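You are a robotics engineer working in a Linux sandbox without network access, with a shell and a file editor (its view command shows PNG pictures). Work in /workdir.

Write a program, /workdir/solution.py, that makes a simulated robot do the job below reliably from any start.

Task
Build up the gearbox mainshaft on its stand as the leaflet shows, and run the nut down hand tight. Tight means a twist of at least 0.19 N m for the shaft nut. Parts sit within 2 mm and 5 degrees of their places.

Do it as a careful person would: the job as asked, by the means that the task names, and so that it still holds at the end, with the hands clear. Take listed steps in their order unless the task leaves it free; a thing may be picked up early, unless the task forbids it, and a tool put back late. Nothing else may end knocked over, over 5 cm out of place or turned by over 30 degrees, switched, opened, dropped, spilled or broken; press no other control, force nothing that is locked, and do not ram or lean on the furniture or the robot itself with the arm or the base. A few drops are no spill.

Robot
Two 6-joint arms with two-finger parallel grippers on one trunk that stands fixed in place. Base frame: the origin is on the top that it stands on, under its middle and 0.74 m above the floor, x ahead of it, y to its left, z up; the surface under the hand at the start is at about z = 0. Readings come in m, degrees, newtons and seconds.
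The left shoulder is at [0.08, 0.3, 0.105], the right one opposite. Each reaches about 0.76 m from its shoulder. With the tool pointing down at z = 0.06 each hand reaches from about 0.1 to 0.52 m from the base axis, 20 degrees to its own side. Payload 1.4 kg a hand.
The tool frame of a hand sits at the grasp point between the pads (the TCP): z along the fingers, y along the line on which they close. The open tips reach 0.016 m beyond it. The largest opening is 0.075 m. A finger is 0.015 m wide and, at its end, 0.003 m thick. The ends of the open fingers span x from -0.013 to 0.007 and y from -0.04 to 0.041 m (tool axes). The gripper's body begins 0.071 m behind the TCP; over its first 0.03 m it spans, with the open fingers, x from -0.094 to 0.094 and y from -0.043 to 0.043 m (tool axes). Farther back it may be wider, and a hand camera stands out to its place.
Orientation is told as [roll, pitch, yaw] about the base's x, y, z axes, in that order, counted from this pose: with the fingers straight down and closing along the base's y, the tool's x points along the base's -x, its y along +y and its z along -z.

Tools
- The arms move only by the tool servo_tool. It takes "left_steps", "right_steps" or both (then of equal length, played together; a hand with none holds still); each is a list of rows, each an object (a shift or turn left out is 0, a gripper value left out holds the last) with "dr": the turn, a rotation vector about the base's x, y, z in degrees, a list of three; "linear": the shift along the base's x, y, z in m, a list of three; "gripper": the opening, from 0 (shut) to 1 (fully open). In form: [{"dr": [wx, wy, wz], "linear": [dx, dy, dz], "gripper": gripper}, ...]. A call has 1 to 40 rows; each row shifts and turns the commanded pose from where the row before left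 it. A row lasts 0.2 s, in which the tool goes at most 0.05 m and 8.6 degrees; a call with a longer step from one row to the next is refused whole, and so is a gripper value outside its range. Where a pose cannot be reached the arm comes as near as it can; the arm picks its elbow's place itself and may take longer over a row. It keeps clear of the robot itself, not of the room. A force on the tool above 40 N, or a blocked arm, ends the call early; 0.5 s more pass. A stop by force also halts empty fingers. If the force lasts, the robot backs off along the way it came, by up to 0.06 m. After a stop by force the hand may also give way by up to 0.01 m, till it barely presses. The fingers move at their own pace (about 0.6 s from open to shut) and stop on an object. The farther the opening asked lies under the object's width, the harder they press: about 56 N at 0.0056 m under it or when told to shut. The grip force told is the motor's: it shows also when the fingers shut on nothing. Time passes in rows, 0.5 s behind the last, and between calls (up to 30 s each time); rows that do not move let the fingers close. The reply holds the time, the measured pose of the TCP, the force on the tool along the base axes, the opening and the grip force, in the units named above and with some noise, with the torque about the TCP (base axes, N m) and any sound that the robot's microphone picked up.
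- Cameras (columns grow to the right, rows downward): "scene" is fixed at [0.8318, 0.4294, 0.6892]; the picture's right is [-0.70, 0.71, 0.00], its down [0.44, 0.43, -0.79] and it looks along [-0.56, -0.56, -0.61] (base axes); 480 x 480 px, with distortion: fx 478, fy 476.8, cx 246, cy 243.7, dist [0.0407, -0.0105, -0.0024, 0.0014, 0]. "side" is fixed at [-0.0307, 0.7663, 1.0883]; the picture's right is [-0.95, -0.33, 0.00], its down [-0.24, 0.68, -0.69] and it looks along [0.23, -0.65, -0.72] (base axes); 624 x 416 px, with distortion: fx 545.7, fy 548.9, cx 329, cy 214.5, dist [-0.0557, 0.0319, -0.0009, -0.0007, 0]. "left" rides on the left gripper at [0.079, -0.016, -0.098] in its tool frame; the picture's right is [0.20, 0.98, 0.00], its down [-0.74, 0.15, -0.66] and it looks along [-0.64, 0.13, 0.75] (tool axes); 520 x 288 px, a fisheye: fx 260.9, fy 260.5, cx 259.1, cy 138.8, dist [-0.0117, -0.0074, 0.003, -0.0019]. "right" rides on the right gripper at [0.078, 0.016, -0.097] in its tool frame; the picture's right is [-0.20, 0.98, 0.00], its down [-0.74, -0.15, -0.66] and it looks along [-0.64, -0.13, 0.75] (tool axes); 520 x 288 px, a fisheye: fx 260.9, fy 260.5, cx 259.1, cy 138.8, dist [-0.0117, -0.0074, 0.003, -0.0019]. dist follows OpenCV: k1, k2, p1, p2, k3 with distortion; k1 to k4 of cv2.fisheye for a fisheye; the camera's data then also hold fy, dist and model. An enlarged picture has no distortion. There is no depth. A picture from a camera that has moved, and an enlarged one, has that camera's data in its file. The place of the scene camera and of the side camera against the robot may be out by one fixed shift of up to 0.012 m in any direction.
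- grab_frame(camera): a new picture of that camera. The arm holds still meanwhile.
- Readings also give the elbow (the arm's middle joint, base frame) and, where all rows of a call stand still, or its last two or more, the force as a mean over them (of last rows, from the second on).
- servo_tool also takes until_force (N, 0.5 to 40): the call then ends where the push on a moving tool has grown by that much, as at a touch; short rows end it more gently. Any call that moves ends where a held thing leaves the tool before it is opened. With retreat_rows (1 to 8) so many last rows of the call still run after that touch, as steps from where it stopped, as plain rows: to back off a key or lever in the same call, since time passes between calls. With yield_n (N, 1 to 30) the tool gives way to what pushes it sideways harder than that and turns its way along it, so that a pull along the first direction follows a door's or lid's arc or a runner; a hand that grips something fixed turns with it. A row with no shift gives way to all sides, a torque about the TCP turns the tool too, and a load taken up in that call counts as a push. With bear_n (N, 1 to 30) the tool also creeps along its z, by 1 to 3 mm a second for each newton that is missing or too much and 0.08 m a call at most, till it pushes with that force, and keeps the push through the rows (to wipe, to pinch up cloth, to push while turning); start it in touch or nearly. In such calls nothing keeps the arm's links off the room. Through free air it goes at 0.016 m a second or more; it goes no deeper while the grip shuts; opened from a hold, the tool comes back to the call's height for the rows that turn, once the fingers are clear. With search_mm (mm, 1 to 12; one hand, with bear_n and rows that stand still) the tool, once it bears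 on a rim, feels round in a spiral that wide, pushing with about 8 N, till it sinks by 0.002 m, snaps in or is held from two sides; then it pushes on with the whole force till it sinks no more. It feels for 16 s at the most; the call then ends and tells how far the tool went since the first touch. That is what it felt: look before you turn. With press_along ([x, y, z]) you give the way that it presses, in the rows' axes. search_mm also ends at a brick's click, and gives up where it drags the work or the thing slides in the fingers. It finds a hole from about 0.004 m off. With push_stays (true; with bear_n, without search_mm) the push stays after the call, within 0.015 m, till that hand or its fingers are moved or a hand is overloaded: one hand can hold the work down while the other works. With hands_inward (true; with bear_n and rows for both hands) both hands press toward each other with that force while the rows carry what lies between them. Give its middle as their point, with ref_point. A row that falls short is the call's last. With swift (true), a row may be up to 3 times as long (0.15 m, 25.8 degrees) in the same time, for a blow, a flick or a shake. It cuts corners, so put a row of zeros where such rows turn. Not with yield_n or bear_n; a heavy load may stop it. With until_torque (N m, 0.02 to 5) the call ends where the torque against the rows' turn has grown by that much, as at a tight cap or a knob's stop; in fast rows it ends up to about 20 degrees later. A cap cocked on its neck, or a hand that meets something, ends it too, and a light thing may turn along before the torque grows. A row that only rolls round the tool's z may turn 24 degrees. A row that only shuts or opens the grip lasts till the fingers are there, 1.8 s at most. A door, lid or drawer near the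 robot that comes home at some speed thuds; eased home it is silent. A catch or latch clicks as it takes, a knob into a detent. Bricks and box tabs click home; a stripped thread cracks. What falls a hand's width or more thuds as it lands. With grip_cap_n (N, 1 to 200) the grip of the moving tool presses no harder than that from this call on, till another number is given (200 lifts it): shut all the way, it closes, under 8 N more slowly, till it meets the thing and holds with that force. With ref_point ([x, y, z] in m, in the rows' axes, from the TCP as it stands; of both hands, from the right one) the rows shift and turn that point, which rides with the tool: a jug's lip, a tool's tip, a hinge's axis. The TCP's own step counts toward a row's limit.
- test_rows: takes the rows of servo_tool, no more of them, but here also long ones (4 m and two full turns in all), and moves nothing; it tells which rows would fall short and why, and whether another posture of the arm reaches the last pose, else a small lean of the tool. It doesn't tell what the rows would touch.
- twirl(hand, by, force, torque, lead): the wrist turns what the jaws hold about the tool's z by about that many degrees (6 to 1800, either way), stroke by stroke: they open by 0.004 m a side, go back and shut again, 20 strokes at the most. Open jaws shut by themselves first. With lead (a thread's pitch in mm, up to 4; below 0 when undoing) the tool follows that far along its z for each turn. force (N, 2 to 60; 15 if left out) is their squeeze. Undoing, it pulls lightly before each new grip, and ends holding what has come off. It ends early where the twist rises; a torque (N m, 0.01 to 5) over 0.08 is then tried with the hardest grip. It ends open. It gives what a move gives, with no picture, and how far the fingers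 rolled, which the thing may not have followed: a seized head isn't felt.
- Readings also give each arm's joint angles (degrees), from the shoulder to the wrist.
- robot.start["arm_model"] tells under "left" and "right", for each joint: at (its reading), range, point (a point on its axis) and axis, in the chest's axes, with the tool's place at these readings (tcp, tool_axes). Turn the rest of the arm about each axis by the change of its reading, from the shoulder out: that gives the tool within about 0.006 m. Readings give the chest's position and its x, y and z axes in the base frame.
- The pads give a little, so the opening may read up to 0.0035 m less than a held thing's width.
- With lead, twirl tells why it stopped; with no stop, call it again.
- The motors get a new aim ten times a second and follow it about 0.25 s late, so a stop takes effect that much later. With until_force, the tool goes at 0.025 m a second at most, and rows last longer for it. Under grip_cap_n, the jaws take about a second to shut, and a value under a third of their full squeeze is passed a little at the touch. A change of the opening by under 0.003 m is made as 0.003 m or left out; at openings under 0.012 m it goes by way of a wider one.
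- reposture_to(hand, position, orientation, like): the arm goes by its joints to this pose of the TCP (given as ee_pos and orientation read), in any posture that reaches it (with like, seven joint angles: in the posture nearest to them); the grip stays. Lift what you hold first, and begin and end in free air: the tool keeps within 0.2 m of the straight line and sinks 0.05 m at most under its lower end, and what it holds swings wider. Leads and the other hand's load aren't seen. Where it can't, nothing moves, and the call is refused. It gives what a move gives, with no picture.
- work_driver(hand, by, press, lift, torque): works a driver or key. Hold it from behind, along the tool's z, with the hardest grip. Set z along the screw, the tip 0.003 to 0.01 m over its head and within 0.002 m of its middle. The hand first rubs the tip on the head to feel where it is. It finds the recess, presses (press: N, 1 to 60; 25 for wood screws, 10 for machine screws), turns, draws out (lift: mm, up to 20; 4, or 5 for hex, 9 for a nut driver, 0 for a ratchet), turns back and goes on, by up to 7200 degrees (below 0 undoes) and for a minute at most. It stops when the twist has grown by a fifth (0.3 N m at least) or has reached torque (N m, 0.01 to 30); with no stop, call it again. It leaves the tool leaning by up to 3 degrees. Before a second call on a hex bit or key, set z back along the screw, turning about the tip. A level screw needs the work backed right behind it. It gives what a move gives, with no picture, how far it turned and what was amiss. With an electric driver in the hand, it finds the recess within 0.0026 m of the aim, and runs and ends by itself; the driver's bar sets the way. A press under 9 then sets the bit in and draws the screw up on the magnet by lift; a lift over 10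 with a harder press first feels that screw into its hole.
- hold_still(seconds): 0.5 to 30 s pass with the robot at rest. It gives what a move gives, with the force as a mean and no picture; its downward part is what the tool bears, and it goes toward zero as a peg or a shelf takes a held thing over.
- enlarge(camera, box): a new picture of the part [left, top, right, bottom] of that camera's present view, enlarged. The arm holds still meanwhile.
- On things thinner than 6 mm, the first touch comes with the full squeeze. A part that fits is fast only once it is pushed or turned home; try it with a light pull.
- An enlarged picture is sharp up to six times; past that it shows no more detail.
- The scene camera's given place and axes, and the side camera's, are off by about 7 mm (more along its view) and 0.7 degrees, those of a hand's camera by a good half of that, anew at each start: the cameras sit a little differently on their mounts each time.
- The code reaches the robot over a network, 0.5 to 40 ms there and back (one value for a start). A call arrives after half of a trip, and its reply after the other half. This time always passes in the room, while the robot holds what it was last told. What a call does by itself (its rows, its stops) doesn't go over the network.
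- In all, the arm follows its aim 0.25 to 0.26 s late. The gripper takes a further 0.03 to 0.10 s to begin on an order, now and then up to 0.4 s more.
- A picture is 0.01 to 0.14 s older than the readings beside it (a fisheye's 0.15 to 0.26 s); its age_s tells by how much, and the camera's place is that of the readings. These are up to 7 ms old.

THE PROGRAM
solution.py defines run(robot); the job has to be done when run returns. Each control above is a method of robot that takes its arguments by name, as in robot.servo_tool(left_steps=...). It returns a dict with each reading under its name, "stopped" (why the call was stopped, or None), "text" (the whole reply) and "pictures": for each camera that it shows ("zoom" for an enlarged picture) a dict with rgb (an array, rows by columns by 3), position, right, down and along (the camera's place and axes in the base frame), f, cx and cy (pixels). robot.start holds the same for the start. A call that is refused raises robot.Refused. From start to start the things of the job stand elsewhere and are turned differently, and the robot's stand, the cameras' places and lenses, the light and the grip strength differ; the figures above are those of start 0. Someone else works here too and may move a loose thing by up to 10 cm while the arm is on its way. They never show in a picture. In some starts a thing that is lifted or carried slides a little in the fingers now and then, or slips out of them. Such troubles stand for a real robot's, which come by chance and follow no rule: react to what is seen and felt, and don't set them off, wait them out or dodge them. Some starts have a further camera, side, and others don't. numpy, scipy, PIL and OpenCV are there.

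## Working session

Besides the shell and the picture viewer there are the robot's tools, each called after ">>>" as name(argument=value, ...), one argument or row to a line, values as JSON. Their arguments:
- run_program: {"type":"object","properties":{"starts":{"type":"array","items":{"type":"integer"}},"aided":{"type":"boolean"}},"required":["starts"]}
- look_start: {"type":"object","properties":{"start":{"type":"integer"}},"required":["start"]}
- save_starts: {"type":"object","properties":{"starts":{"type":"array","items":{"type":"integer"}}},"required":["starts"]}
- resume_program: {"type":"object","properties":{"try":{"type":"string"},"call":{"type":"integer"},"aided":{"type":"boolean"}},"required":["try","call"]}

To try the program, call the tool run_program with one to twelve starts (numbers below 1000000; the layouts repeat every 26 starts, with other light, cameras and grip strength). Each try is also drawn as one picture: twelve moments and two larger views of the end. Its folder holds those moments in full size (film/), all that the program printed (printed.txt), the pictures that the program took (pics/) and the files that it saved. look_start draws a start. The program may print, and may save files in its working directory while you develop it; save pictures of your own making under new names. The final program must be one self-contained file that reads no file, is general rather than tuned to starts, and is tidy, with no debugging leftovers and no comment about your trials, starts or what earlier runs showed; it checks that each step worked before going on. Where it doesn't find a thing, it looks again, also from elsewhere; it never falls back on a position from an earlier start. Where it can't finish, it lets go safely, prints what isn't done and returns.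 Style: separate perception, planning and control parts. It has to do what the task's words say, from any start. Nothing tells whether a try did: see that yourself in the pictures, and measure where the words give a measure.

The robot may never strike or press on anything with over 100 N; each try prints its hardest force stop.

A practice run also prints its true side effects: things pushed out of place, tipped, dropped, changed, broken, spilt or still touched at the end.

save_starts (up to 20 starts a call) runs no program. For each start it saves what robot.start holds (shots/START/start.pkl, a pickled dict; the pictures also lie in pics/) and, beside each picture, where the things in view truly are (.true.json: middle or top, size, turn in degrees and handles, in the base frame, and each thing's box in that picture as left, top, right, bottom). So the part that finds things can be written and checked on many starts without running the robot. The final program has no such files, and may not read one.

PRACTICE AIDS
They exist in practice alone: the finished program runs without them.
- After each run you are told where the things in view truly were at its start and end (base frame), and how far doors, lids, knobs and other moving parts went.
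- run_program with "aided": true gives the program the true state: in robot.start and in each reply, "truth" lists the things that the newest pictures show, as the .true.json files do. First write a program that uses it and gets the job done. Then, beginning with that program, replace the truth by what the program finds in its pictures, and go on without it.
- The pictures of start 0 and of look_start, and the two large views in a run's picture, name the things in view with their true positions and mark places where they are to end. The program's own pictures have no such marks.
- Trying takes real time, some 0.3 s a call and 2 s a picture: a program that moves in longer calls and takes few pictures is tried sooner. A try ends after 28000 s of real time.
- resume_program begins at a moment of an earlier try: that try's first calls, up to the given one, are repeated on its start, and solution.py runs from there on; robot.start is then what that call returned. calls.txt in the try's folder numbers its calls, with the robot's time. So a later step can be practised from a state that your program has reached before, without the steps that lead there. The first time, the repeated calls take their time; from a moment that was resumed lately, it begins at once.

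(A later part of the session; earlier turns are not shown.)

```bash
cd /workdir && cat src/a_head.py src/b_kin.py src/c_shape.py
```

```text
"""Build up the gearbox mainshaft on its stand and run the nut down hand tight."""
import copy
import itertools
from dataclasses import dataclass, replace
from functools import cached_property, lru_cache

import cv2
import numpy as np
from scipy.optimize import linear_sum_assignment
from scipy.spatial import ConvexHull
from scipy.spatial.transform import Rotation

MM = 0.001
DEG = np.pi / 180
UP = np.array([0.0, 0.0, 1.0])
HANDS = ("left", "right")


class Trouble(Exception):
    """A step did not work, and may be tried again."""


class Changed(Exception):
    """Things are not where they were when a step was planned."""


class Hopeless(Exception):
    """The job cannot go on."""


# ======================================================================================
# Geometry
# ======================================================================================
def unit(v):
    v = np.asarray(v, float)
    return v / np.maximum(np.linalg.norm(v, axis=-1, keepdims=True), 1e-12)


def turn(vector):
    """The rotation matrix of a rotation vector."""
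    return Rotation.from_rotvec(vector).as_matrix()


def turn_vector(matrix):
    return Rotation.from_matrix(matrix).as_rotvec()


def swing(a, b):
    """The shortest rotation vector that takes direction a to direction b."""
    axis = np.cross(a, b)
    return unit(axis) * np.arctan2(np.linalg.norm(axis), np.dot(a, b))


def wrap(angle, period=2 * np.pi):
    return (angle + period / 2) % period - period / 2


def heading(angle):
    return np.array([np.cos(angle), np.sin(angle), 0.0])


class Pose:
    """A rigid placement: rotation R, then shift p."""

    def __init__(self, p=(0, 0, 0), R=None):
        self.p = np.array(p, float)
        self.R = np.eye(3) if R is None else np.array(R, float)

    def __matmul__(self, other):
        return Pose(self.p + self.R @ other.p, self.R @ other.R)

    def __call__(self, points):
        return np.asarray(points, float) @ self.R.T + self.p

    @property
    def inv(self):
        return Pose(-self.R.T @ self.p, self.R.T)

    @property
    def axis(self):
        return self.R[:, 2]

    @property
    def yaw(self):
        return np.arctan2(self.R[1, 0] - self.R[0, 1], self.R[0, 0] + self.R[1, 1])

    def moved(self, step):
        """Shifted by step[:3] and turned about its own origin by step[3:], in the outer axes."""
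        return Pose(self.p + step[:3], turn(step[3:]) @ self.R)

    def shifted(self, shift):
        return Pose(self.p + shift, self.R)

    def spun(self, angle):
        """Turned about its own z."""
        return Pose(self.p, self.R @ turn(UP * angle))

    def minus(self, other):
        """The step that moves other onto this pose."""
        return np.r_[self.p - other.p, turn_vector(self.R @ other.R.T)]


def spread(shift, angle):
    """The covariance of a pose from its standard deviations in mm and degrees, one or three of each."""
    return np.diag(np.r_[np.ones(3) * shift * MM, np.ones(3) * angle * DEG] ** 2)


def turned_spread(covariance, R):
    both = np.kron(np.eye(2), R)
    return both @ covariance @ both.T
# ======================================================================================
# The robot's build
# ======================================================================================
JOINT_RANGE = np.array([[-148, 173], [-88, 118], [2, 175], [-88, 88], [2, 178], [-118, 118]]) * DEG
JOINT_AXES = (2, 1, 1, 1, 0, 1)
JOINT_STEPS = np.array([[0.06, -0.3, 0.105], [0.02, 0, 0], [0, 0, 0.264], [-0.06, 0, 0.245], [0, 0, 0.074], [0, 0, 0]])
TOOL_ON_WRIST = Pose([0.044, 0.1663, 0], [[1, 0, 0], [0, 0, 1], [0, -1, 0]])
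FINGERS_DOWN = np.diag([-1.0, 1.0, -1.0])
MIRROR = {"right": np.ones(3), "left": np.array([1.0, -1.0, 1.0])}
FULL_OPENING = 0.075
FINGER_BALLS = 14


def link_frames(hand, joints):
    """Origins (..., 7, 3) and axes (..., 7, 3, 3) of the six links and the tool."""
    joints = np.asarray(joints, float)
    R, p = np.broadcast_to(np.eye(3), joints.shape[:-1] + (3, 3)), 0
    origins, axes = [], []
    for k, (axis, step) in enumerate(zip(JOINT_AXES, JOINT_STEPS)):
        p = p + R @ step
        i, j = (axis + 1) % 3, (axis + 2) % 3
        local = np.zeros(R.shape)
        local[..., axis, axis] = 1
        local[..., i, i] = local[..., j, j] = np.cos(joints[..., k])
        local[..., j, i] = np.sin(joints[..., k])
        local[..., i, j] = -local[..., j, i]
        R = R @ local
        origins.append(p)
        axes.append(R)
    flip = MIRROR[hand]
    return (np.stack(origins + [p + R @ TOOL_ON_WRIST.p], -2) * flip,
            np.stack(axes + [R @ TOOL_ON_WRIST.R], -3) * np.outer(flip, flip))


def forward(hand, joints):
    origins, axes = link_frames(hand, joints)
    return Pose(origins[6], axes[6])


def inverse(hand, tool):
    """The joint angles for a tool pose, or None beyond the arm's length."""
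    flip = MIRROR[hand]
    wrist = Pose(tool.p * flip, tool.R * np.outer(flip, flip)) @ TOOL_ON_WRIST.inv
    reach = wrist.p - JOINT_STEPS[0]
    waist = np.arctan2(reach[1], reach[0])
    Q = turn(-waist * UP) @ wrist.R
    pitch = np.arctan2(Q[0, 1], Q[2, 1])
    x = np.hypot(reach[0], reach[1]) - JOINT_STEPS[1, 0] - JOINT_STEPS[4, 2] * np.sin(pitch)
    z = reach[2] - JOINT_STEPS[4, 2] * np.cos(pitch)
    upper, lower = np.linalg.norm(JOINT_STEPS[2:4], axis=1)
    cosine = (x * x + z * z - upper ** 2 - lower ** 2) / (2 * upper * lower)
    if abs(cosine) > 1:
        return None
    bend = np.arccos(cosine)
    shoulder = np.arctan2(x, z) - np.arctan2(lower * np.sin(bend), upper + lower * cosine)
    elbow = bend - np.arctan2(JOINT_STEPS[3, 0], JOINT_STEPS[3, 2])
    return np.array([waist, shoulder, elbow, wrap(pitch - shoulder - elbow), np.arccos(np.clip(Q[1, 1], -1, 1)),
                     np.arctan2(Q[1, 0], -Q[1, 2])])


def joint_room(joints):
    """How far the joints are from their stops, and the elbow from being stretched."""
    if joints is None:
        return -np.pi
    return min((joints - JOINT_RANGE[:, 0]).min(), (JOINT_RANGE[:, 1] - joints).min(), joints[2] - 30 * DEG)


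def tool_jacobian(hand, joints):
    origins, axes = link_frames(hand, joints)
    spin = np.array([axes[k][:, axis] * MIRROR[hand][axis] for k, axis in enumerate(JOINT_AXES)]) * MIRROR[hand][1]
    return np.hstack([np.cross(spin, origins[6] - origins[:6]), spin]).T


def arm_base(hand):
    return JOINT_STEPS[0] * MIRROR[hand] * (1, 1, 0)


def bearing(hand, point):
    way = point - arm_base(hand)
    return np.arctan2(way[1], way[0])


def attitude(facing, lean):
    """Tool axes with level jaws, the fingers leaning from straight down toward the facing direction."""
    return turn(UP * facing) @ turn([0, -lean, 0]) @ FINGERS_DOWN


def facing_of(tool):
    return np.arctan2(-tool.R[0, 1], tool.R[1, 1])


def camera_mount(hand):
    """Where the hand's camera should sit, in the tool's axes."""
    s = MIRROR[hand][1]
    axes = np.array([[-s * 0.2030, 0.9792, 0], [-0.7378, -s * 0.1530, -0.6574], [-0.6438, -s * 0.1335, 0.7535]]).T
    return Pose([0.0786, s * 0.01635, -0.0985], Rotation.from_matrix(axes).as_matrix())


def body_balls(hand, opening, load=None):
    """Balls (link, x, y, z, radius) that enclose an arm, its hand and what the hand holds."""
    side, half = MIRROR[hand][1], opening / 2 / MM
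    finger = [(2, 2, 10, 5), (-4, 2, 9, 5), (-4, 3, -2, 10), (-12, 6, -20, 17), (-8, 11, -46, 17), (-38, 9, -44, 18), (-70, 9, -56, 19)]
    balls = [(6, x, s * (half + y), z, r) for x, y, z, r in finger for s in (1, -1)]
    balls += [(6, x, y, -88, 25) for x in (-24, -66) for y in (-24, 24)]
    balls += [(6, -44, 0, -130, 42), (6, 87, 17 * side, -111, 22), (6, 55, 13 * side, -120, 13), (6, 25, 9 * side, -124, 13)]
    balls += [(4, 0, 0, 0, 44), (3, -60, 0, 74, 46), (3, -10, 0, 10, 50)]
    balls += [(2, -60, 0, z, 38) for z in (60, 120, 180)] + [(2, 0, 0, 0, 56)] + [(1, 0, 0, z, 42) for z in (130, 200)]
    balls = np.array(balls, float) * (1, MM, MM, MM, MM)
    return balls if load is None else np.vstack([balls, np.c_[np.full(len(load), 6), load]])


def place_balls(hand, joints, balls):
    origins, axes = link_frames(hand, joints)
    link = balls[:, 0].astype(int)
    return origins[..., link, :] + np.einsum("...kij,kj->...ki", axes[..., link, :, :], balls[:, 1:4])


# ======================================================================================
# Perception: models of the things
# ======================================================================================
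class Shape:
    """The edges of a thing, given in mm about its own z.

    profiles: the sections (r, z) of its turned bodies; hulls: the corners of its other, convex pieces;
    rings: circular edges (r, z); walls: cones (r0, z0, r1, z1) that show an outline;
    lines: straight edges (from, to); symmetry: how often the straight edges repeat in one turn.
    """
    CELL, BORDER = 0.25 * MM, 2 * MM

    def __init__(self, profiles=(), rings=(), walls=(), lines=(), hulls=(), symmetry=0, spacing=1.5):
        self.profiles, self.hulls = [np.array(p, float) for p in profiles], [np.array(h, float) for h in hulls]
        self.rings, self.walls, self.lines = np.reshape(rings, (-1, 2)), np.reshape(walls, (-1, 4)), np.reshape(lines, (-1, 2, 3))
        self.symmetry, self.spacing = symmetry, spacing
        self.radius, self.height = np.vstack(self.profiles + [(0, 0)]).max(0) * MM

    def __add__(self, other):
        return Shape(self.profiles + other.profiles, np.vstack([self.rings, other.rings]), np.vstack([self.walls, other.walls]),
                     np.vstack([self.lines, other.lines]), self.hulls + other.hulls, self.symmetry, self.spacing)

    def placed(self, z=0.0, spin=0.0, way=1):
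        """Raised by z mm and turned; with way -1 it is first turned over."""
        R = turn(UP * spin) @ np.diag([1, way, way])
        return Shape([p * (1, way) + (0, z) for p in self.profiles], self.rings * (1, way) + (0, z),
                     self.walls * (1, way, 1, way) + (0, z, 0, z), self.lines @ R.T + UP * z,
                     [h @ R.T + UP * z for h in self.hulls], self.symmetry, self.spacing)

    @cached_property
    def turned_over(self):
        return self.placed(self.height / MM, way=-1)

    @cached_property
    def smooth(self):
        """Without the edges that depend on how it is turned."""
        return Shape(self.profiles, self.rings, self.walls, spacing=self.spacing)

    @cached_property
    def straight(self):
        """Only the edges that depend on how it is turned."""
        return Shape(self.profiles, lines=self.lines, hulls=self.hulls, spacing=self.spacing)

    @cached_property
    def planes(self):
        return [ConvexHull(corners * MM).equations for corners in self.hulls]

    @cached_property
    def depth(self):
        """How far each cell of the section lies inside the turned bodies."""
        cells = np.zeros((int((self.height + 2 * self.BORDER) / self.CELL), int((self.radius + self.BORDER) / self.CELL)), np.uint8)
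        for profile in self.profiles:
            cv2.fillPoly(cells, [np.round((profile * MM + (0, self.BORDER)) / self.CELL * 16).astype(np.int32)], 1, shift=4)
        return (cv2.distanceTransform(cells, cv2.DIST_L2, 3) - cv2.distanceTransform(1 - cells, cv2.DIST_L2, 3)) * self.CELL

    @cached_property
    def samples(self):
        """Points and tangents along the fixed edges, and (r, z, slope, side) along the walls."""
        points, tangents, rows = [np.zeros((0, 3))], [np.zeros((0, 3))], []
        for r, z in self.rings:
            a = np.linspace(0, 2 * np.pi, 8 * int(r * 0.8 / self.spacing + 1), endpoint=False)
            points.append(np.c_[r * np.cos(a), r * np.sin(a), z + 0 * a])
            tangents.append(np.c_[-np.sin(a), np.cos(a), 0 * a])
        for a, b in self.lines:
            n = int(np.linalg.norm(b - a) / self.spacing + 0.7) or 1
            points.append(a + (np.arange(n)[:, None] + 0.5) / n * (b - a))
            tangents.append(np.tile(unit(b - a), (n, 1)))
        for r0, z0, r1, z1 in self.walls:
            n = int(abs(z1 - z0) / self.spacing * 1.5 + 0.7) or 1
            for t in (np.arange(n) + 0.5) / n:
                rows += [((r0 + t * (r1 - r0)) * MM, (z0 + t * (z1 - z0)) * MM, (r1 - r0) / (z1 - z0), s) for s in (1, -1)]
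        return np.vstack(points) * MM, np.vstack(tangents), np.reshape(rows, (-1, 4))

    def edges(self, eye):
        """Points and tangents of all edges and outlines for a camera at eye (own axes)."""
        points, tangents, walls = self.samples
        if self.symmetry > 6:
            crowded = (abs(tangents[:, 2]) > 0.5) & (abs((unit(points[:, :2]) * unit(eye[:2] - points[:, :2])).sum(1)) < 0.45)
            points, tangents = points[~crowded], tangents[~crowded]
        r, z, slope, side = walls.T
        cosine = (r + slope * (eye[2] - z)) / max(np.hypot(eye[0], eye[1]), 1e-6)
        a = np.arctan2(eye[1], eye[0]) + side * np.arccos(np.clip(cosine, -1, 1))
        return (np.vstack([points, np.c_[r * np.cos(a), r * np.sin(a), z]]),
                np.vstack([tangents, unit(np.c_[slope * np.cos(a), slope * np.sin(a), 1 + 0 * a])]))

    def hides(self, points, eye, margin=-0.6 * MM):
        """Which points (own axes) lie behind the thing, grown by the margin, seen from eye."""
        hidden = np.zeros(len(points), bool)
        for planes in self.planes:
            here, there = points @ planes[:, :3].T + planes[:, 3] - margin, planes[:, :3] @ eye + planes[:, 3] - margin
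            crossing = here / np.where(abs(here - there) < 1e-12, 1e-12, here - there)
            hidden |= np.where(there < here, crossing, 0).max(1).clip(0) < np.where(there >= here, crossing, 1).min(1).clip(None, 1)
        if not self.radius:
            return hidden
        way = unit(eye - points)
        flat = np.maximum((way[:, :2] ** 2).sum(1), 1e-9)
        nearest = -(points[:, :2] * way[:, :2]).sum(1) / flat
        half = np.sqrt(np.maximum(nearest ** 2 + ((self.radius + margin) ** 2 - (points[:, :2] ** 2).sum(1)) / flat, 0))
        levels = (np.array([[-margin], [self.height + margin]]) - points[:, 2]) / np.where(abs(way[:, 2]) < 1e-9, 1e-9, way[:, 2])
        first = np.maximum(np.maximum(nearest - half, levels.min(0)), 0)
        last = np.minimum(np.minimum(nearest + half, levels.max(0)), np.linalg.norm(eye - points, axis=1))
        near = np.flatnonzero(last > first)
        t = first[near, None] + (last - first)[near, None] * np.linspace(0.01, 0.99, 36)
        x, y, z = (points[near, k, None] + t * way[near, k, None] for k in range(3))
        rows = np.clip((z + self.BORDER) / self.CELL + 0.5, 0, self.depth.shape[0] - 1).astype(int)
        columns = np.clip(np.hypot(x, y) / self.CELL + 0.5, 0, self.depth.shape[1] - 1).astype(int)
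        hidden[near] |= (self.depth[rows, columns] > -margin).any(1)
        return hidden


def polar(r, angle, z):
    return (r * np.cos(angle), r * np.sin(angle), z)


def repeated(count, *strokes):
    """Straight edges (r, angle in pitches, z to the same), repeated evenly round z."""
    pitch = 2 * np.pi / count
    return [(polar(r0, (k + a0) * pitch, z0), polar(r1, (k + a1) * pitch, z1))
            for k in range(count) for r0, a0, z0, r1, a1, z1 in strokes]


def teeth(count, root, tip, z, phase=0.0, foot=0.41, top=0.11):
    """The flanks and tips of a toothed rim in the plane z."""
    return repeated(count, (root, phase - foot, z, tip, phase - top, z), (root, phase + foot, z, tip, phase + top, z),
                    (tip, phase - top, z, tip, phase + top, z))


def splines(count, r, half, low, high, phase=0.0):
    """The long edges of splines whose faces at radius r are twice half a pitch's share wide."""
    return repeated(count, *[(r, phase + s * half, low, r, phase + s * half, high) for s in (1, -1)])


def cuboid(x, y, z):
    """The corners of a box from its three ranges."""
    return list(itertools.product(x, y, z))


def rectangle(x, y, z, inset=0.04):
    corners = np.array([(x, y, z), (-x, y, z), (-x, -y, z), (x, -y, z)])
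    return [(a + (b - a) * inset, b + (a - b) * inset) for a, b in zip(corners, np.roll(corners, 1, 0))]


def bush(radius, height, bore, inner=1.0, outer=0.6, rings=(), walls=None, groove=(), **more):
    """A chamfered ring."""
    side = [(radius, outer), *groove, (radius, height - outer), (radius - outer, height)]
    hole = [(bore + inner, height), (bore, height - inner), (bore, inner)]
    return Shape([[(bore + inner, 0), (radius - outer, 0)] + side + hole], side + hole + list(rings),
                 [(radius, 1, radius, height - 1)] if walls is None else walls, **more)


def needle_cage(radius, height, bore):
    cage = radius - 0.45
    walls = [(cage, 0.7, cage, 3.5), (radius - 0.05, 5, radius - 0.05, height - 5), (cage, height - 3.5, cage, height - 0.7)]
    return bush(cage, height, bore, walls=walls)


def synchro_ring():
    wall = [(21.5, 0), (24.35, 0), (24.35, 2.5), (22.6, 2.5), (22.6, 7), (22.1, 7.5), (20.5, 7.5), (20.5, 1)]
    return Shape([wall], wall[:1] + wall[3:], [(22.6, 3, 22.6, 6.5)], teeth(36, 24.35, 26, 0) + teeth(36, 24.35, 26, 2.5), symmetry=36)


def gear(radius, width, bore, count, twist):
    """A helical gear with its dog ring and its cone on top."""
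    height, root = width + 12, radius - 4
    cone = [(20.35, width + 4), (20.1, height - 1.2), (19, height), (bore + 1.25, height), (bore, height - 1.25), (bore, 1.25), (bore + 1.25, 0)]
    lines = teeth(count, root, radius, 0) + teeth(count, root, radius, width, twist)
    lines += repeated(count, *[(radius, s + twist * a, width * a, radius, s + twist * b, width * b)
                               for s in (0.11, -0.11) for a, b in ((0.1, 0.5), (0.5, 0.9))])
    return Shape([cone + [(root + 1, 0), (root + 1, width), (25, width), (25, width + 4)]], cone,
                 [(20.35, width + 4.5, 20.1, height - 1.5)], lines, symmetry=count, spacing=2)


def synchro_hub():
    lines = splines(18, 25.2, 0.2, 2, 13.5) + splines(18, 23, 0.22, 2, 13.5) + repeated(18, (25.2, -0.2, 1.8, 25.2, 0.2, 1.8))
    return bush(22.95, 16, 12.65, walls=(), lines=lines, symmetry=18)


def selector_sleeve():
    groove = [(30, 8.5), (27.8, 8.5), (27.8, 15.5), (30, 15.5)]
    lines = splines(18, 23.3, 0.2, 2, 22) + repeated(18, *[(23.3, s, 22.1, 25.4, s * 0.92, 22.1) for s in (0.2, -0.2)])
    return bush(30, 24, 25.4, 0.7, groove=groove, walls=[(30, 1, 30, 8.5), (30, 15.5, 30, 23)], lines=lines, symmetry=18, spacing=2)


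def shaft_nut():
    corner = 17.3
    lines = repeated(6, (corner, 0, 16, corner, 1, 16), (corner, 0, 2.5, corner, 1, 2.5), (corner, 0, 3.5, corner, 0, 15))
    return Shape([[(8.85, 0), (17.5, 0), (17.5, 2.5), (14.8, 2.5), (14.8, 16), (8.85, 16)]], [(17.5, 0.2), (17.5, 2.5), (8.85, 16)], (),
                 lines, [[polar(corner, k * np.pi / 3, z) for k in range(6) for z in (2.5, 16)]], symmetry=6)


def stand_shape():
    """The plate, its boss and the bare shaft."""
    body = [(0, 0), (28.25, 0), (28.25, 30.3), (27, 31.5), (11.5, 31.5), (11.5, 44), (19, 44), (19, 50), (12.5, 50), (12.5, 81), (11.5, 83),
            (11.5, 98), (10, 99), (10, 144), (8.5, 147), (8.5, 154), (7, 154), (7, 158), (5, 160), (0, 160)]
    rings = [(28.25, 10), (27.9, 30.1), (11.5, 30.5), (19, 44), (19, 50), (12.5, 50), (12.5, 81), (7, 158), (5, 160)]
    walls = [(28.25, 12, 28.25, 28), (11.5, 32, 11.5, 44), (19, 45, 19, 49), (12.45, 51, 12.45, 80), (9.95, 100, 9.95, 143.5),
             (8.5, 149, 8.5, 153), (6.95, 155, 6.95, 157.7)]
    return Shape([body], rings, walls, rectangle(58.9, 58.9, 10) + rectangle(60, 60, 1), [cuboid((-60, 60), (-60, 60), (0, 10))], 4, 2)


@lru_cache(maxsize=64)
def finger_shape(opening):
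    """The two fingers and the gripper's body in the tool's axes."""
    lines, hulls = [], [cuboid((-92, 6), (-48, 48), (-110, -66))]
    for side in (1, -1):
        def at(x, y, z):
            return np.array([x, side * (y + opening / MM / 2), z])
        heel, back, toe = at(-6.82, -0.28, 12.71), at(-43.98, 1.58, -30), at(6.15, -0.28, 13.6)
        tip, knee, root = at(6.15, 2.18, 15.5), at(6.19, 7.24, -13.3), at(6.35, 18.28, -40)
        for a, b, first, last in ((heel, back, 0.05, 1), (tip, knee, 0.08, 0.92), (knee, root, 0.08, 1), (heel, toe, 0.2, 0.8)):
            lines.append((a + (b - a) * first, a + (b - a) * last))
        lines.append((at(6.15, 0.3, 13.6), at(6.15, 2.2, 13.6)))
        waist = [knee, at(6.2, -0.3, -13.3), at(-29.5, 0.8, -13.3), at(-29.5, 5, -13.3)]
        hulls.append(waist + [heel, toe, tip, at(-6.82, 2.2, 13)])
        hulls.append(waist + [at(6.5, 30, -68), at(6.5, -0.3, -68), at(-77, 3, -68), at(-77, 25, -68)])
    return Shape(lines=lines, hulls=hulls, spacing=1.0)


@dataclass(eq=False)
class Kind:
    """A part: its width between the pads, and the heights of its underside on the shaft (seat) and of the fingertips over it (tips)."""
    name: str
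    shape: Shape
    width: float
    seat: float
    tips: float
    rest: float = 0.0

    @property
    def height(self):
        return self.shape.height


RIB_TOP = 16 * MM
SHAFT_TOP = 160 * MM
STAND = stand_shape()
PEDESTAL = Shape([[(0, 0), (52, 0), (52, 60), (40, 160), (0, 160)]])
LEAFLET_FOOT, LEAFLET_SLOPE = np.array([0, -0.0965, 0]), np.array([0, 0.484, 0.875])
LEAFLET = Shape(hulls=[[(x, y, z) for x in (-210, 210) for y, z in ((-96.5, 0), (51, 267), (100, 0))]])
SHAFT_SPLINES = Shape(STAND.profiles, lines=splines(6, 12.4, 0.217, 84.5, 96, 0.5))
KINDS = WASHER, LARGE_CAGE, LARGE_GEAR, LOWER_RING, HUB, SLEEVE, UPPER_RING, SMALL_CAGE, SMALL_GEAR, SPACER, BEARING, NUT = (
    Kind("thrust washer", bush(21, 5, 12.65), 42 * MM, 50 * MM, -4 * MM, RIB_TOP),
    Kind("large needle bearing", needle_cage(16, 28, 12.65), 32 * MM, 55 * MM, 16 * MM),
    Kind("large gear", gear(34, 16, 16.15, 30, 1.0), 67.5 * MM, 55 * MM, 3 * MM),
    Kind("lower synchro ring", synchro_ring(), 52 * MM, 75 * MM, -3.5 * MM, RIB_TOP),
    Kind("synchro hub", synchro_hub(), 50 * MM, 83 * MM, 2.5 * MM),
    Kind("selector sleeve", selector_sleeve(), 60 * MM, 77.5 * MM, 3.5 * MM),
    Kind("upper synchro ring", synchro_ring().turned_over, 52 * MM, 99 * MM, 1 * MM, RIB_TOP),
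    Kind("small needle bearing", needle_cage(14, 26, 10.15), 28 * MM, 99 * MM, 10 * MM),
    Kind("small gear", gear(29, 14, 14.15, 25, 0.87).turned_over, 57.5 * MM, 99 * MM, 9 * MM),
    Kind("spacer", bush(18, 12, 10.15), 36 * MM, 125 * MM, 2.2 * MM),
    Kind("ball bearing", bush(23.5, 14, 10.15, rings=[(14.05, 14), (19.75, 14)]), 47 * MM, 137 * MM, 2.5 * MM),
    Kind("shaft nut", shaft_nut(), 33 * MM, 151.4 * MM, 7 * MM))
NUT_FLATS = 30 * DEG
HUB_BORE = Shape(HUB.shape.profiles, spacing=1, lines=splines(6, 10.45, 0.217, 2.5, 13, 0.5) + repeated(
    6, *[(10.45, 0.283, z, 10.45, 0.717, z) for z in (2, 13.5)], (10.45, 0.283, 13.5, 12.5, 0.316, 13.5), (10.45, 0.717, 13.5, 12.5, 0.684, 13.5)))
```

```bash
cd /workdir && cat src/i_plan.py
```

```text
# ======================================================================================
# Planning: what is on the bench, and how to take each part and bring it to the shaft
# ======================================================================================
TIP_DROP = 16.5 * MM
PAD_MIDDLE = 8.5 * MM
JOINT_SPARE = 5 * DEG
LIFT = 35 * MM
RELAY_COST = 2.0
LEAFLET_PLANES = [(1, 0, 0, 0.21), (-1, 0, 0, 0.21), (0, 1, 0, 0.1), (0, 0, 1, 0.267), (0, -0.875, 0.484, 0.0844)]
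UNSEEN_BACK = np.array([(-0.875, 0, 0.484, -0.32), (0, 0, 1, 0.267)])


def slab(x, y, top):
    return [(1, 0, 0, x), (-1, 0, 0, x), (0, 1, 0, y), (0, -1, 0, y), (0, 0, 1, top)]


class Part:
    """What is known of a part: the pose of its underside on the bench and how far that may be off, or its level on the shaft."""

    def __init__(self, kind):
        self.kind, self.fitted, self.failed = kind, False, []
        self.pose = self.doubt = self.level = self.last_place = None

    def lies_at(self, pose, doubt):
        self.pose, self.doubt, self.last_place, self.level = pose, doubt, pose.p, None

    def lose(self):
        self.pose = self.level = None


class Bench:
    """All that is known of the things."""

    def __init__(self, calibration):
        self.calibration = calibration
        self.parts = {kind: Part(kind) for kind in KINDS}
        self.leaflet = self.board = None
        self.stack, self.stand_found, self.unseen = STAND, False, SHAFT_TOP
        self.spline_votes = 0.0

    @property
    def stand(self):
        return self.calibration.stand()

    def loose(self):
        return [part for part in self.parts.values() if part.pose is not None]

    def unfitted(self):
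        return [kind for kind, part in self.parts.items() if not part.fitted]

    def explains(self, place):
        """Whether a round spot at this place belongs to a part that is known to lie there."""
        return any(np.linalg.norm((part.pose.p - place)[:2]) < part.kind.shape.radius + 0.012 for part in self.loose())

    def fit(self, part):
        part.fitted, part.level = True, part.kind.seat
        self.stack = self.stack + part.kind.shape.smooth.placed(part.kind.seat / MM)

    def blockers(self):
        """What may stand between a camera and a loose part."""
        posts = [(PEDESTAL, Pose(place)) for place in (arm_base("left"), arm_base("right"), np.zeros(3))]
        return [(self.stack, self.stand)] + posts + [(LEAFLET, self.leaflet)] * bool(self.leaflet)

    def rest(self, kind, place):
        """How high a part's underside lies at this place."""
        if self.board is None:
            return kind.rest
        x, y, _ = abs(self.board.inv(place))
        return RIB_TOP if x < 0.125 and y < 0.025 else 0.01 if abs(self.stand.inv(place)[:2]).max() < 0.06 else 0.0

    def back_wall(self):
        """The wall runs along one side of the stand's plate, behind the leaflet and all parts."""
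        way = heading(self.stand.yaw + np.round((self.leaflet.yaw + np.pi / 2 - self.stand.yaw) / (np.pi / 2)) * np.pi / 2)
        things = [self.leaflet((x, 0.09, 0)) @ way for x in (-0.21, 0.21)] + [part.pose.p @ way + 0.05 for part in self.loose()]
        return np.array([np.r_[-way, -max(things)]])

    def room(self, balls=(), without=None, shaft=True):
        x, y, _ = self.stand.p
        cylinders = [(*part.pose.p[:2], part.kind.shape.radius, part.pose.p[2] + part.kind.height) for part in self.loose() if part is not without]
        cylinders += [(*arm_base(hand)[:2], 0.05, 0.02) for hand in HANDS]
        blocks = [block(self.leaflet, LEAFLET_PLANES), self.back_wall()] if self.leaflet else [UNSEEN_BACK]
        if self.stand_found:
            cylinders += [(x, y, 0.036, 0.033)]
            blocks.append(block(self.stand, slab(0.06, 0.06, 0.015)))
        if self.stand_found and shaft:
            cylinders += [(x, y, 0.019, 0.05), (x, y, 0.012, SHAFT_TOP)]
            cylinders += [(x, y, kind.shape.radius, part.level + kind.height) for kind, part in self.parts.items() if part.level]
        if self.unseen:
            blocks.append(np.array([(0, 0, 1, self.unseen)]))
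        if self.board:
            blocks += [block(self.board, slab(0.125, 0.033, 0.008)), block(self.board, slab(0.12, 0.008, RIB_TOP))]
        return Room(cylinders, np.vstack([MAST, np.reshape(balls, (-1, 4))]), blocks)


def other_hand(hand):
    return HANDS[hand == "left"]


def raised_pose(hand, inward, reach=0.2, height=0.21, lean=25, swerve=0):
    """A tool pose over the bench, so many degrees inward of straight ahead of the arm's base."""
    side = -MIRROR[hand][1] * DEG
    return Pose(arm_base(hand) + heading(-inward * side) * reach + UP * height, attitude(-(inward + swerve) * side, lean * DEG))


LOOKOUTS = [(inward, *rest) for inward in range(-100, 121, 20) for rest in (
    (0.2, 0.21, 25), (0.33, 0.2, 25), (0.3, 0.15, 5), (0.18, 0.11, 5), (0.2, 0.11, 0, 70), (0.2, 0.11, 0, -70))]
BENCH_CELLS = np.array(list(itertools.product(np.arange(0.03, 0.72, 0.03), np.arange(-0.66, 0.67, 0.03), [0.018])))


def oversight(view, places, blockers):
    """How well a view shows parts at these places, from 0 to 1."""
    distance = np.linalg.norm(places - view.camera().p, axis=1)
    free = ~covered(view, places, blockers, 0.01) & view.inside(view.project(places), 0.035 * view.focal[0] / distance[:, None])
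    return free * np.clip((0.56 - distance) / 0.25, 0, 0.95)


def tip_height(kind, place):
    """How far over a part's underside the fingertips take it; under it only where it is raised off the bench."""
    return kind.tips if place[2] > 0.012 else max(kind.tips, 0.3 * MM)


def grasp_pose(kind, place, facing, lean):
    """The tool pose that takes a part whose underside is at this place."""
    return Pose(place + UP * (tip_height(kind, place) + TIP_DROP) - heading(facing) * PAD_MIDDLE * np.sin(lean), attitude(facing, lean))


def grasp_opening(kind):
    return min(2 * kind.shape.radius + 0.016, FULL_OPENING)


def stretch(hand, place):
    """The cost of working far from an arm's base, where it is least steady."""
    return 8 * max(0, np.linalg.norm(place - arm_base(hand)) - 0.36)


def load_balls(kind, hold):
    """Balls in the tool's axes that roughly fill a held part."""
    size = max(kind.height / 2 + 2 * MM, kind.shape.radius / 3)
    rim = max(kind.shape.radius - size + 2 * MM, 0)
    return np.c_[hold([polar(rim * (k < 6), k * np.pi / 3, kind.height / 2) for k in range(7)]), np.full(7, size)]


def on_shaft(tool, hold, stand, height, spin=0.0):
    """The tool pose near this one that puts the held part on the shaft's axis, its underside at this height."""
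    R = turn(stand.axis * spin) @ turn(swing(tool.R @ hold.axis, stand.axis)) @ tool.R
    return Pose(stand(UP * height) - R @ hold.p, R)


def lowest_height(hold):
    """How far down the shaft a held part can be brought before the gripper's body meets the shaft's end."""
    cosine = -hold.axis[2]
    return SHAFT_TOP + 3 * MM - (66 * MM + hold.p[2] - 7 * MM * np.sqrt(1 - cosine ** 2)) / cosine


def view_pose(hand, target, distance, elevation, facing, off_axis=28 * DEG):
    """The tool pose from which the camera sees the target so far from the line of the fingers."""
    R = attitude(facing, np.pi / 2 - elevation - off_axis)
    eye = target - distance * (heading(facing) * np.cos(elevation) - UP * np.sin(elevation))
    return Pose(eye - R @ camera_mount(hand).p, R)


@dataclass
class Grasp:
    hand: str
    facing: float
    lean: float
    cost: float


@dataclass
class Sweep:
    """The ways that a hand faces at the beginning and at the end of a stroke on the nut."""
    hand: str
    first: float
    last: float
    lean: float
    cost: float


def cheapest(options):
    return min(filter(None, options), key=lambda option: option.cost, default=None)


class Planner:
    """Chooses hands, grasps and ways."""
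    LEANS = np.arange(0, 41, 5) * DEG

    def __init__(self, bench, arms):
        self.bench, self.arms, self.rng = bench, arms, np.random.default_rng(0)
        self.parking = {hand: raised_pose(hand, 0) for hand in HANDS}

    def choose_parking(self):
        """Each arm waits on its outer side, as far as the wall allows."""
        for hand in HANDS:
            poses = [raised_pose(hand, inward, reach) for inward, reach in ((-55, 0.24), (-80, 0.22), (-100, 0.2), (-20, 0.2))]
            self.parking[hand] = self.first_free(hand, poses, 0.035) or self.parking[hand]

    def room(self, hand, parked=True, **options):
        """The room of one arm, with the other arm in it: parked, or where it is now."""
        other = other_hand(hand)
        balls = body_balls(other, FULL_OPENING)
        joints = inverse(other, self.parking[other] if parked else self.arms[other].pose)
        pedestal = [(*arm_base(other)[:2], z, 0.06) for z in (0.04, 0.11)]
        return self.bench.room(np.vstack([np.c_[place_balls(other, joints, balls), balls[:, 4]], pedestal]), **options)

    def spare(self, hand, poses):
        """How far the joints stay from their stops at these poses."""
        return min(joint_room(self.bench.calibration.joints(hand, pose)) for pose in poses)

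    def gaps(self, hand, poses, room, opening=FULL_OPENING):
        """The least gap of the fingers and of the rest of the arm at these poses, or None if one is out of reach."""
        joints = [inverse(hand, pose) for pose in poses]
        if any(q is None for q in joints) or self.spare(hand, poses) < JOINT_SPARE:
            return None
        gaps = room.gaps(hand, np.array(joints), body_balls(hand, opening))
        return gaps[:, :FINGER_BALLS].min(), gaps[:, FINGER_BALLS:].min()

    def first_free(self, hand, poses, margin=0.025):
        room = self.room(hand)
        return next((pose for pose in poses if min(self.gaps(hand, [pose], room) or [0]) > margin), None)

    def lookouts(self):
        """The free poses from which a hand's camera can overlook the bench."""
        rooms = {hand: self.room(hand) for hand in HANDS}
        poses = [(hand, raised_pose(hand, *lookout)) for hand in HANDS for lookout in LOOKOUTS]
        return [(hand, pose) for hand, pose in poses if min(self.gaps(hand, [pose], rooms[hand]) or [0]) > 0.025]

    def viewpoint(self, hand, target, swerve, distances):
        """A free pose from which the hand's camera sees the target, so far round from the side of the arm's base."""
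        return self.first_free(hand, (view_pose(hand, target, distance, elevation * DEG, bearing(hand, target) + swerve * share, 32 * DEG)
                                      for share in (1, 0.5) for distance in distances for elevation in (35, 25, 45)), 0.035)

    def way(self, hand, goal, load=None):
        """Joint angles to be read along a free way to the goal."""
        arm, room = self.arms[hand], self.room(hand, False)
        balls, end = body_balls(hand, arm.width, load), inverse(hand, goal)
        for margin in (0.03, 0.018, 0.01):
            way = None if end is None else find_way(hand, inverse(hand, arm.pose), end, lambda q: room.gaps(hand, q, balls).min(-1), margin, self.rng)
            way = way and [self.bench.calibration.joints(hand, forward(hand, q)) for q in way[1:]]
            if way and min(map(joint_room, way)) > -DEG:
                return way
        raise Trouble(f"the {hand} arm finds no free way")

    def grasp(self, hand, part, place, lean):
        """The best way for a hand that leans so to take or set down a part at this place, or None."""
        kind, room, options = part.kind, self.room(hand, without=part), []
        swerves = np.arange(-100, 101, 10) * DEG
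        if kind is NUT and part.pose and np.allclose(part.pose.p, place):
            swerves = wrap(part.pose.yaw + NUT_FLATS - bearing(hand, place), 60 * DEG) + np.arange(-120, 121, 60) * DEG
        for swerve in sorted(swerves, key=abs):
            facing = bearing(hand, place) + swerve
            askew = abs(wrap(facing - self.bench.board.yaw, np.pi)) if place[2] > 0.012 and self.bench.board else 0
            cost = 0.3 * swerve ** 2 + 1.5 * askew ** 2 + stretch(hand, place)
            cost += sum(np.exp(-(wrap(facing - failed.facing) ** 2 + 4 * (lean - failed.lean) ** 2) / 0.1) for failed in part.failed if failed.hand == hand)
            if askew > 50 * DEG or any(option.cost < cost for option in options):
                continue
            tool = grasp_pose(kind, place, facing, lean)
            poses = [tool.shifted(-tool.axis * back) for back in (0, 0.025, 0.06)] + [tool.shifted(UP * LIFT)]
            gaps = self.gaps(hand, poses, room, grasp_opening(kind))
            if gaps and gaps[0] > -2 * MM and gaps[1] > 4 * MM:
                cost += 2 * max(0, 1 - gaps[0] / 0.008) ** 2 + 3 * max(0, 1 - gaps[1] / 0.025) ** 2
                options.append(Grasp(hand, facing, lean, cost + 2 * max(0, 1 - self.spare(hand, poses) / (15 * DEG)) ** 2))
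        return cheapest(options)

    def shaft_cost(self, hand, kind, lean, facings, room):
        """The cost of working on the shaft facing these ways, or None if the hand cannot."""
        stand = self.bench.stand.p
        poses = [grasp_pose(kind, stand + UP * z, facing, lean) for z in (max(kind.seat, 0.06), SHAFT_TOP + 0.015) for facing in facings]
        gaps = self.gaps(hand, poses, room)
        if not gaps or min(gaps) < 0.012:
            return None
        liked = 35 if kind is WASHER else 30 if kind.seat < 0.07 else 20 if kind is NUT else 25
        return (3 * max(0, 1 - gaps[1] / 0.035) ** 2 + 3 * max(0, 1 - self.spare(hand, poses) / (18 * DEG)) ** 2
                + stretch(hand, stand) + ((lean / DEG - liked) / 15) ** 2)

    def approach(self, hand, kind, lean):
        """The best side from which a hand that leans so brings a part down the shaft, or None."""
        room, options = self.room(hand, shaft=False), []
        turns = {HUB: np.array([-35, 35]) * DEG, SLEEVE: np.array([-15, 15]) * DEG}.get(kind, np.zeros(1))
        for swerve in np.arange(-60, 61, 10) * DEG:
            facing = bearing(hand, self.bench.stand.p) + swerve
            cost = self.shaft_cost(hand, kind, lean, facing + turns, room)
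            options.append(cost is not None and Grasp(hand, facing, lean, cost + 0.3 * swerve ** 2))
        return cheapest(options)

    def sweep(self, hand, lean):
        """The best strokes with which a hand that leans so turns the nut, or None."""
        room, options = self.room(hand, shaft=False), []
        for swerve, span in itertools.product(np.arange(-40, 41, 10) * DEG, (120 * DEG, 60 * DEG)):
            facings = bearing(hand, self.bench.stand.p) + swerve + np.array([0.5, 0, -0.5]) * (span + 16 * DEG)
            cost = self.shaft_cost(hand, NUT, lean, facings, room)
            options.append(cost is not None and Sweep(hand, facings[1] + span / 2, facings[1] - span / 2, lean, cost + 0.3 * swerve ** 2 + 1.5 * (span < 2)))
        return cheapest(options)

    def best_at_shaft(self, kind):
        """The best approach or sweep of either hand for a part that is on the shaft."""
        best = cheapest(self.at_shaft(hand, kind, lean) for hand in HANDS for lean in self.LEANS)
        if best is None:
            raise Hopeless("the shaft is out of reach")
        return best

    def at_shaft(self, hand, kind, lean):
        return self.sweep(hand, lean) if kind is NUT else self.approach(hand, kind, lean)

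    def resting_places(self, part, toward):
        """Free places on the bench for a part, those near these points first."""
        places = BENCH_CELLS[(BENCH_CELLS[:, 0] > 0.14) & (abs(BENCH_CELLS[:, 1]) < 0.34)] * (1, 1, 0)
        room = self.bench.room(without=part)
        gaps = np.min([room.distance(places + UP * z) for z in (0.003, 0.06)], 0) - part.kind.shape.radius
        cost = sum(12 * np.abs(np.linalg.norm(places - point, axis=1) - 0.28) ** 1.5 for point in toward) + 3 * np.maximum(0, 1 - gaps / 0.05) ** 2
        return [place for k in np.argsort(cost) if gaps[k] > 0.018 for place in [places[k]]][:12]

    def resting_place(self, hand, part, lean):
        """Where the hand can set a part down, and the way it faces there: where it lay, if it can."""
        for place in [part.last_place] + self.resting_places(part, [arm_base(hand)]):
            grasp = self.grasp(hand, part, place, lean)
            if grasp and self.bench.room(without=part).distance(place + UP * 0.02) > part.kind.shape.radius * (place[2] < 0.012):
                return place, grasp.facing
        raise Trouble(f"there is no place for the {part.kind.name}")

    def fetching(self, part):
        """The grasp that takes a loose part, and where to set it down, facing which way, if the other hand is to fit it."""
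        kind = part.kind
        fitting = {(hand, lean): self.at_shaft(hand, kind, lean) for hand in HANDS for lean in self.LEANS}

        def direct(place, hands):
            grasps = [self.grasp(hand, part, place, lean) for (hand, lean), fit in fitting.items() if fit and hand in hands]
            return cheapest(replace(grasp, cost=grasp.cost + fitting[grasp.hand, grasp.lean].cost) for grasp in grasps if grasp)

        best, plan = direct(part.pose.p, HANDS), (None, None)
        if best is None or (best.cost > RELAY_COST + 1 and not kind.rest):
            for hand in HANDS:
                takes = [grasp for lean in self.LEANS[2:] for grasp in [self.grasp(hand, part, part.pose.p, lean)] if grasp]
                for place in self.resting_places(part, map(arm_base, HANDS)) if takes else []:
                    second = direct(place, [other_hand(hand)])
                    for take in takes if second else []:
                        put = self.grasp(hand, part, place, take.lean)
                        cost = put and take.cost + put.cost + second.cost + RELAY_COST + (take.lean / DEG - 20) ** 2 / 900
                        if put and (best is None or cost < best.cost):
                            best, plan = replace(take, cost=cost), (place, put.facing)
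        if best is None:
            raise Trouble(f"the {kind.name} cannot be reached")
        return best, *plan
```

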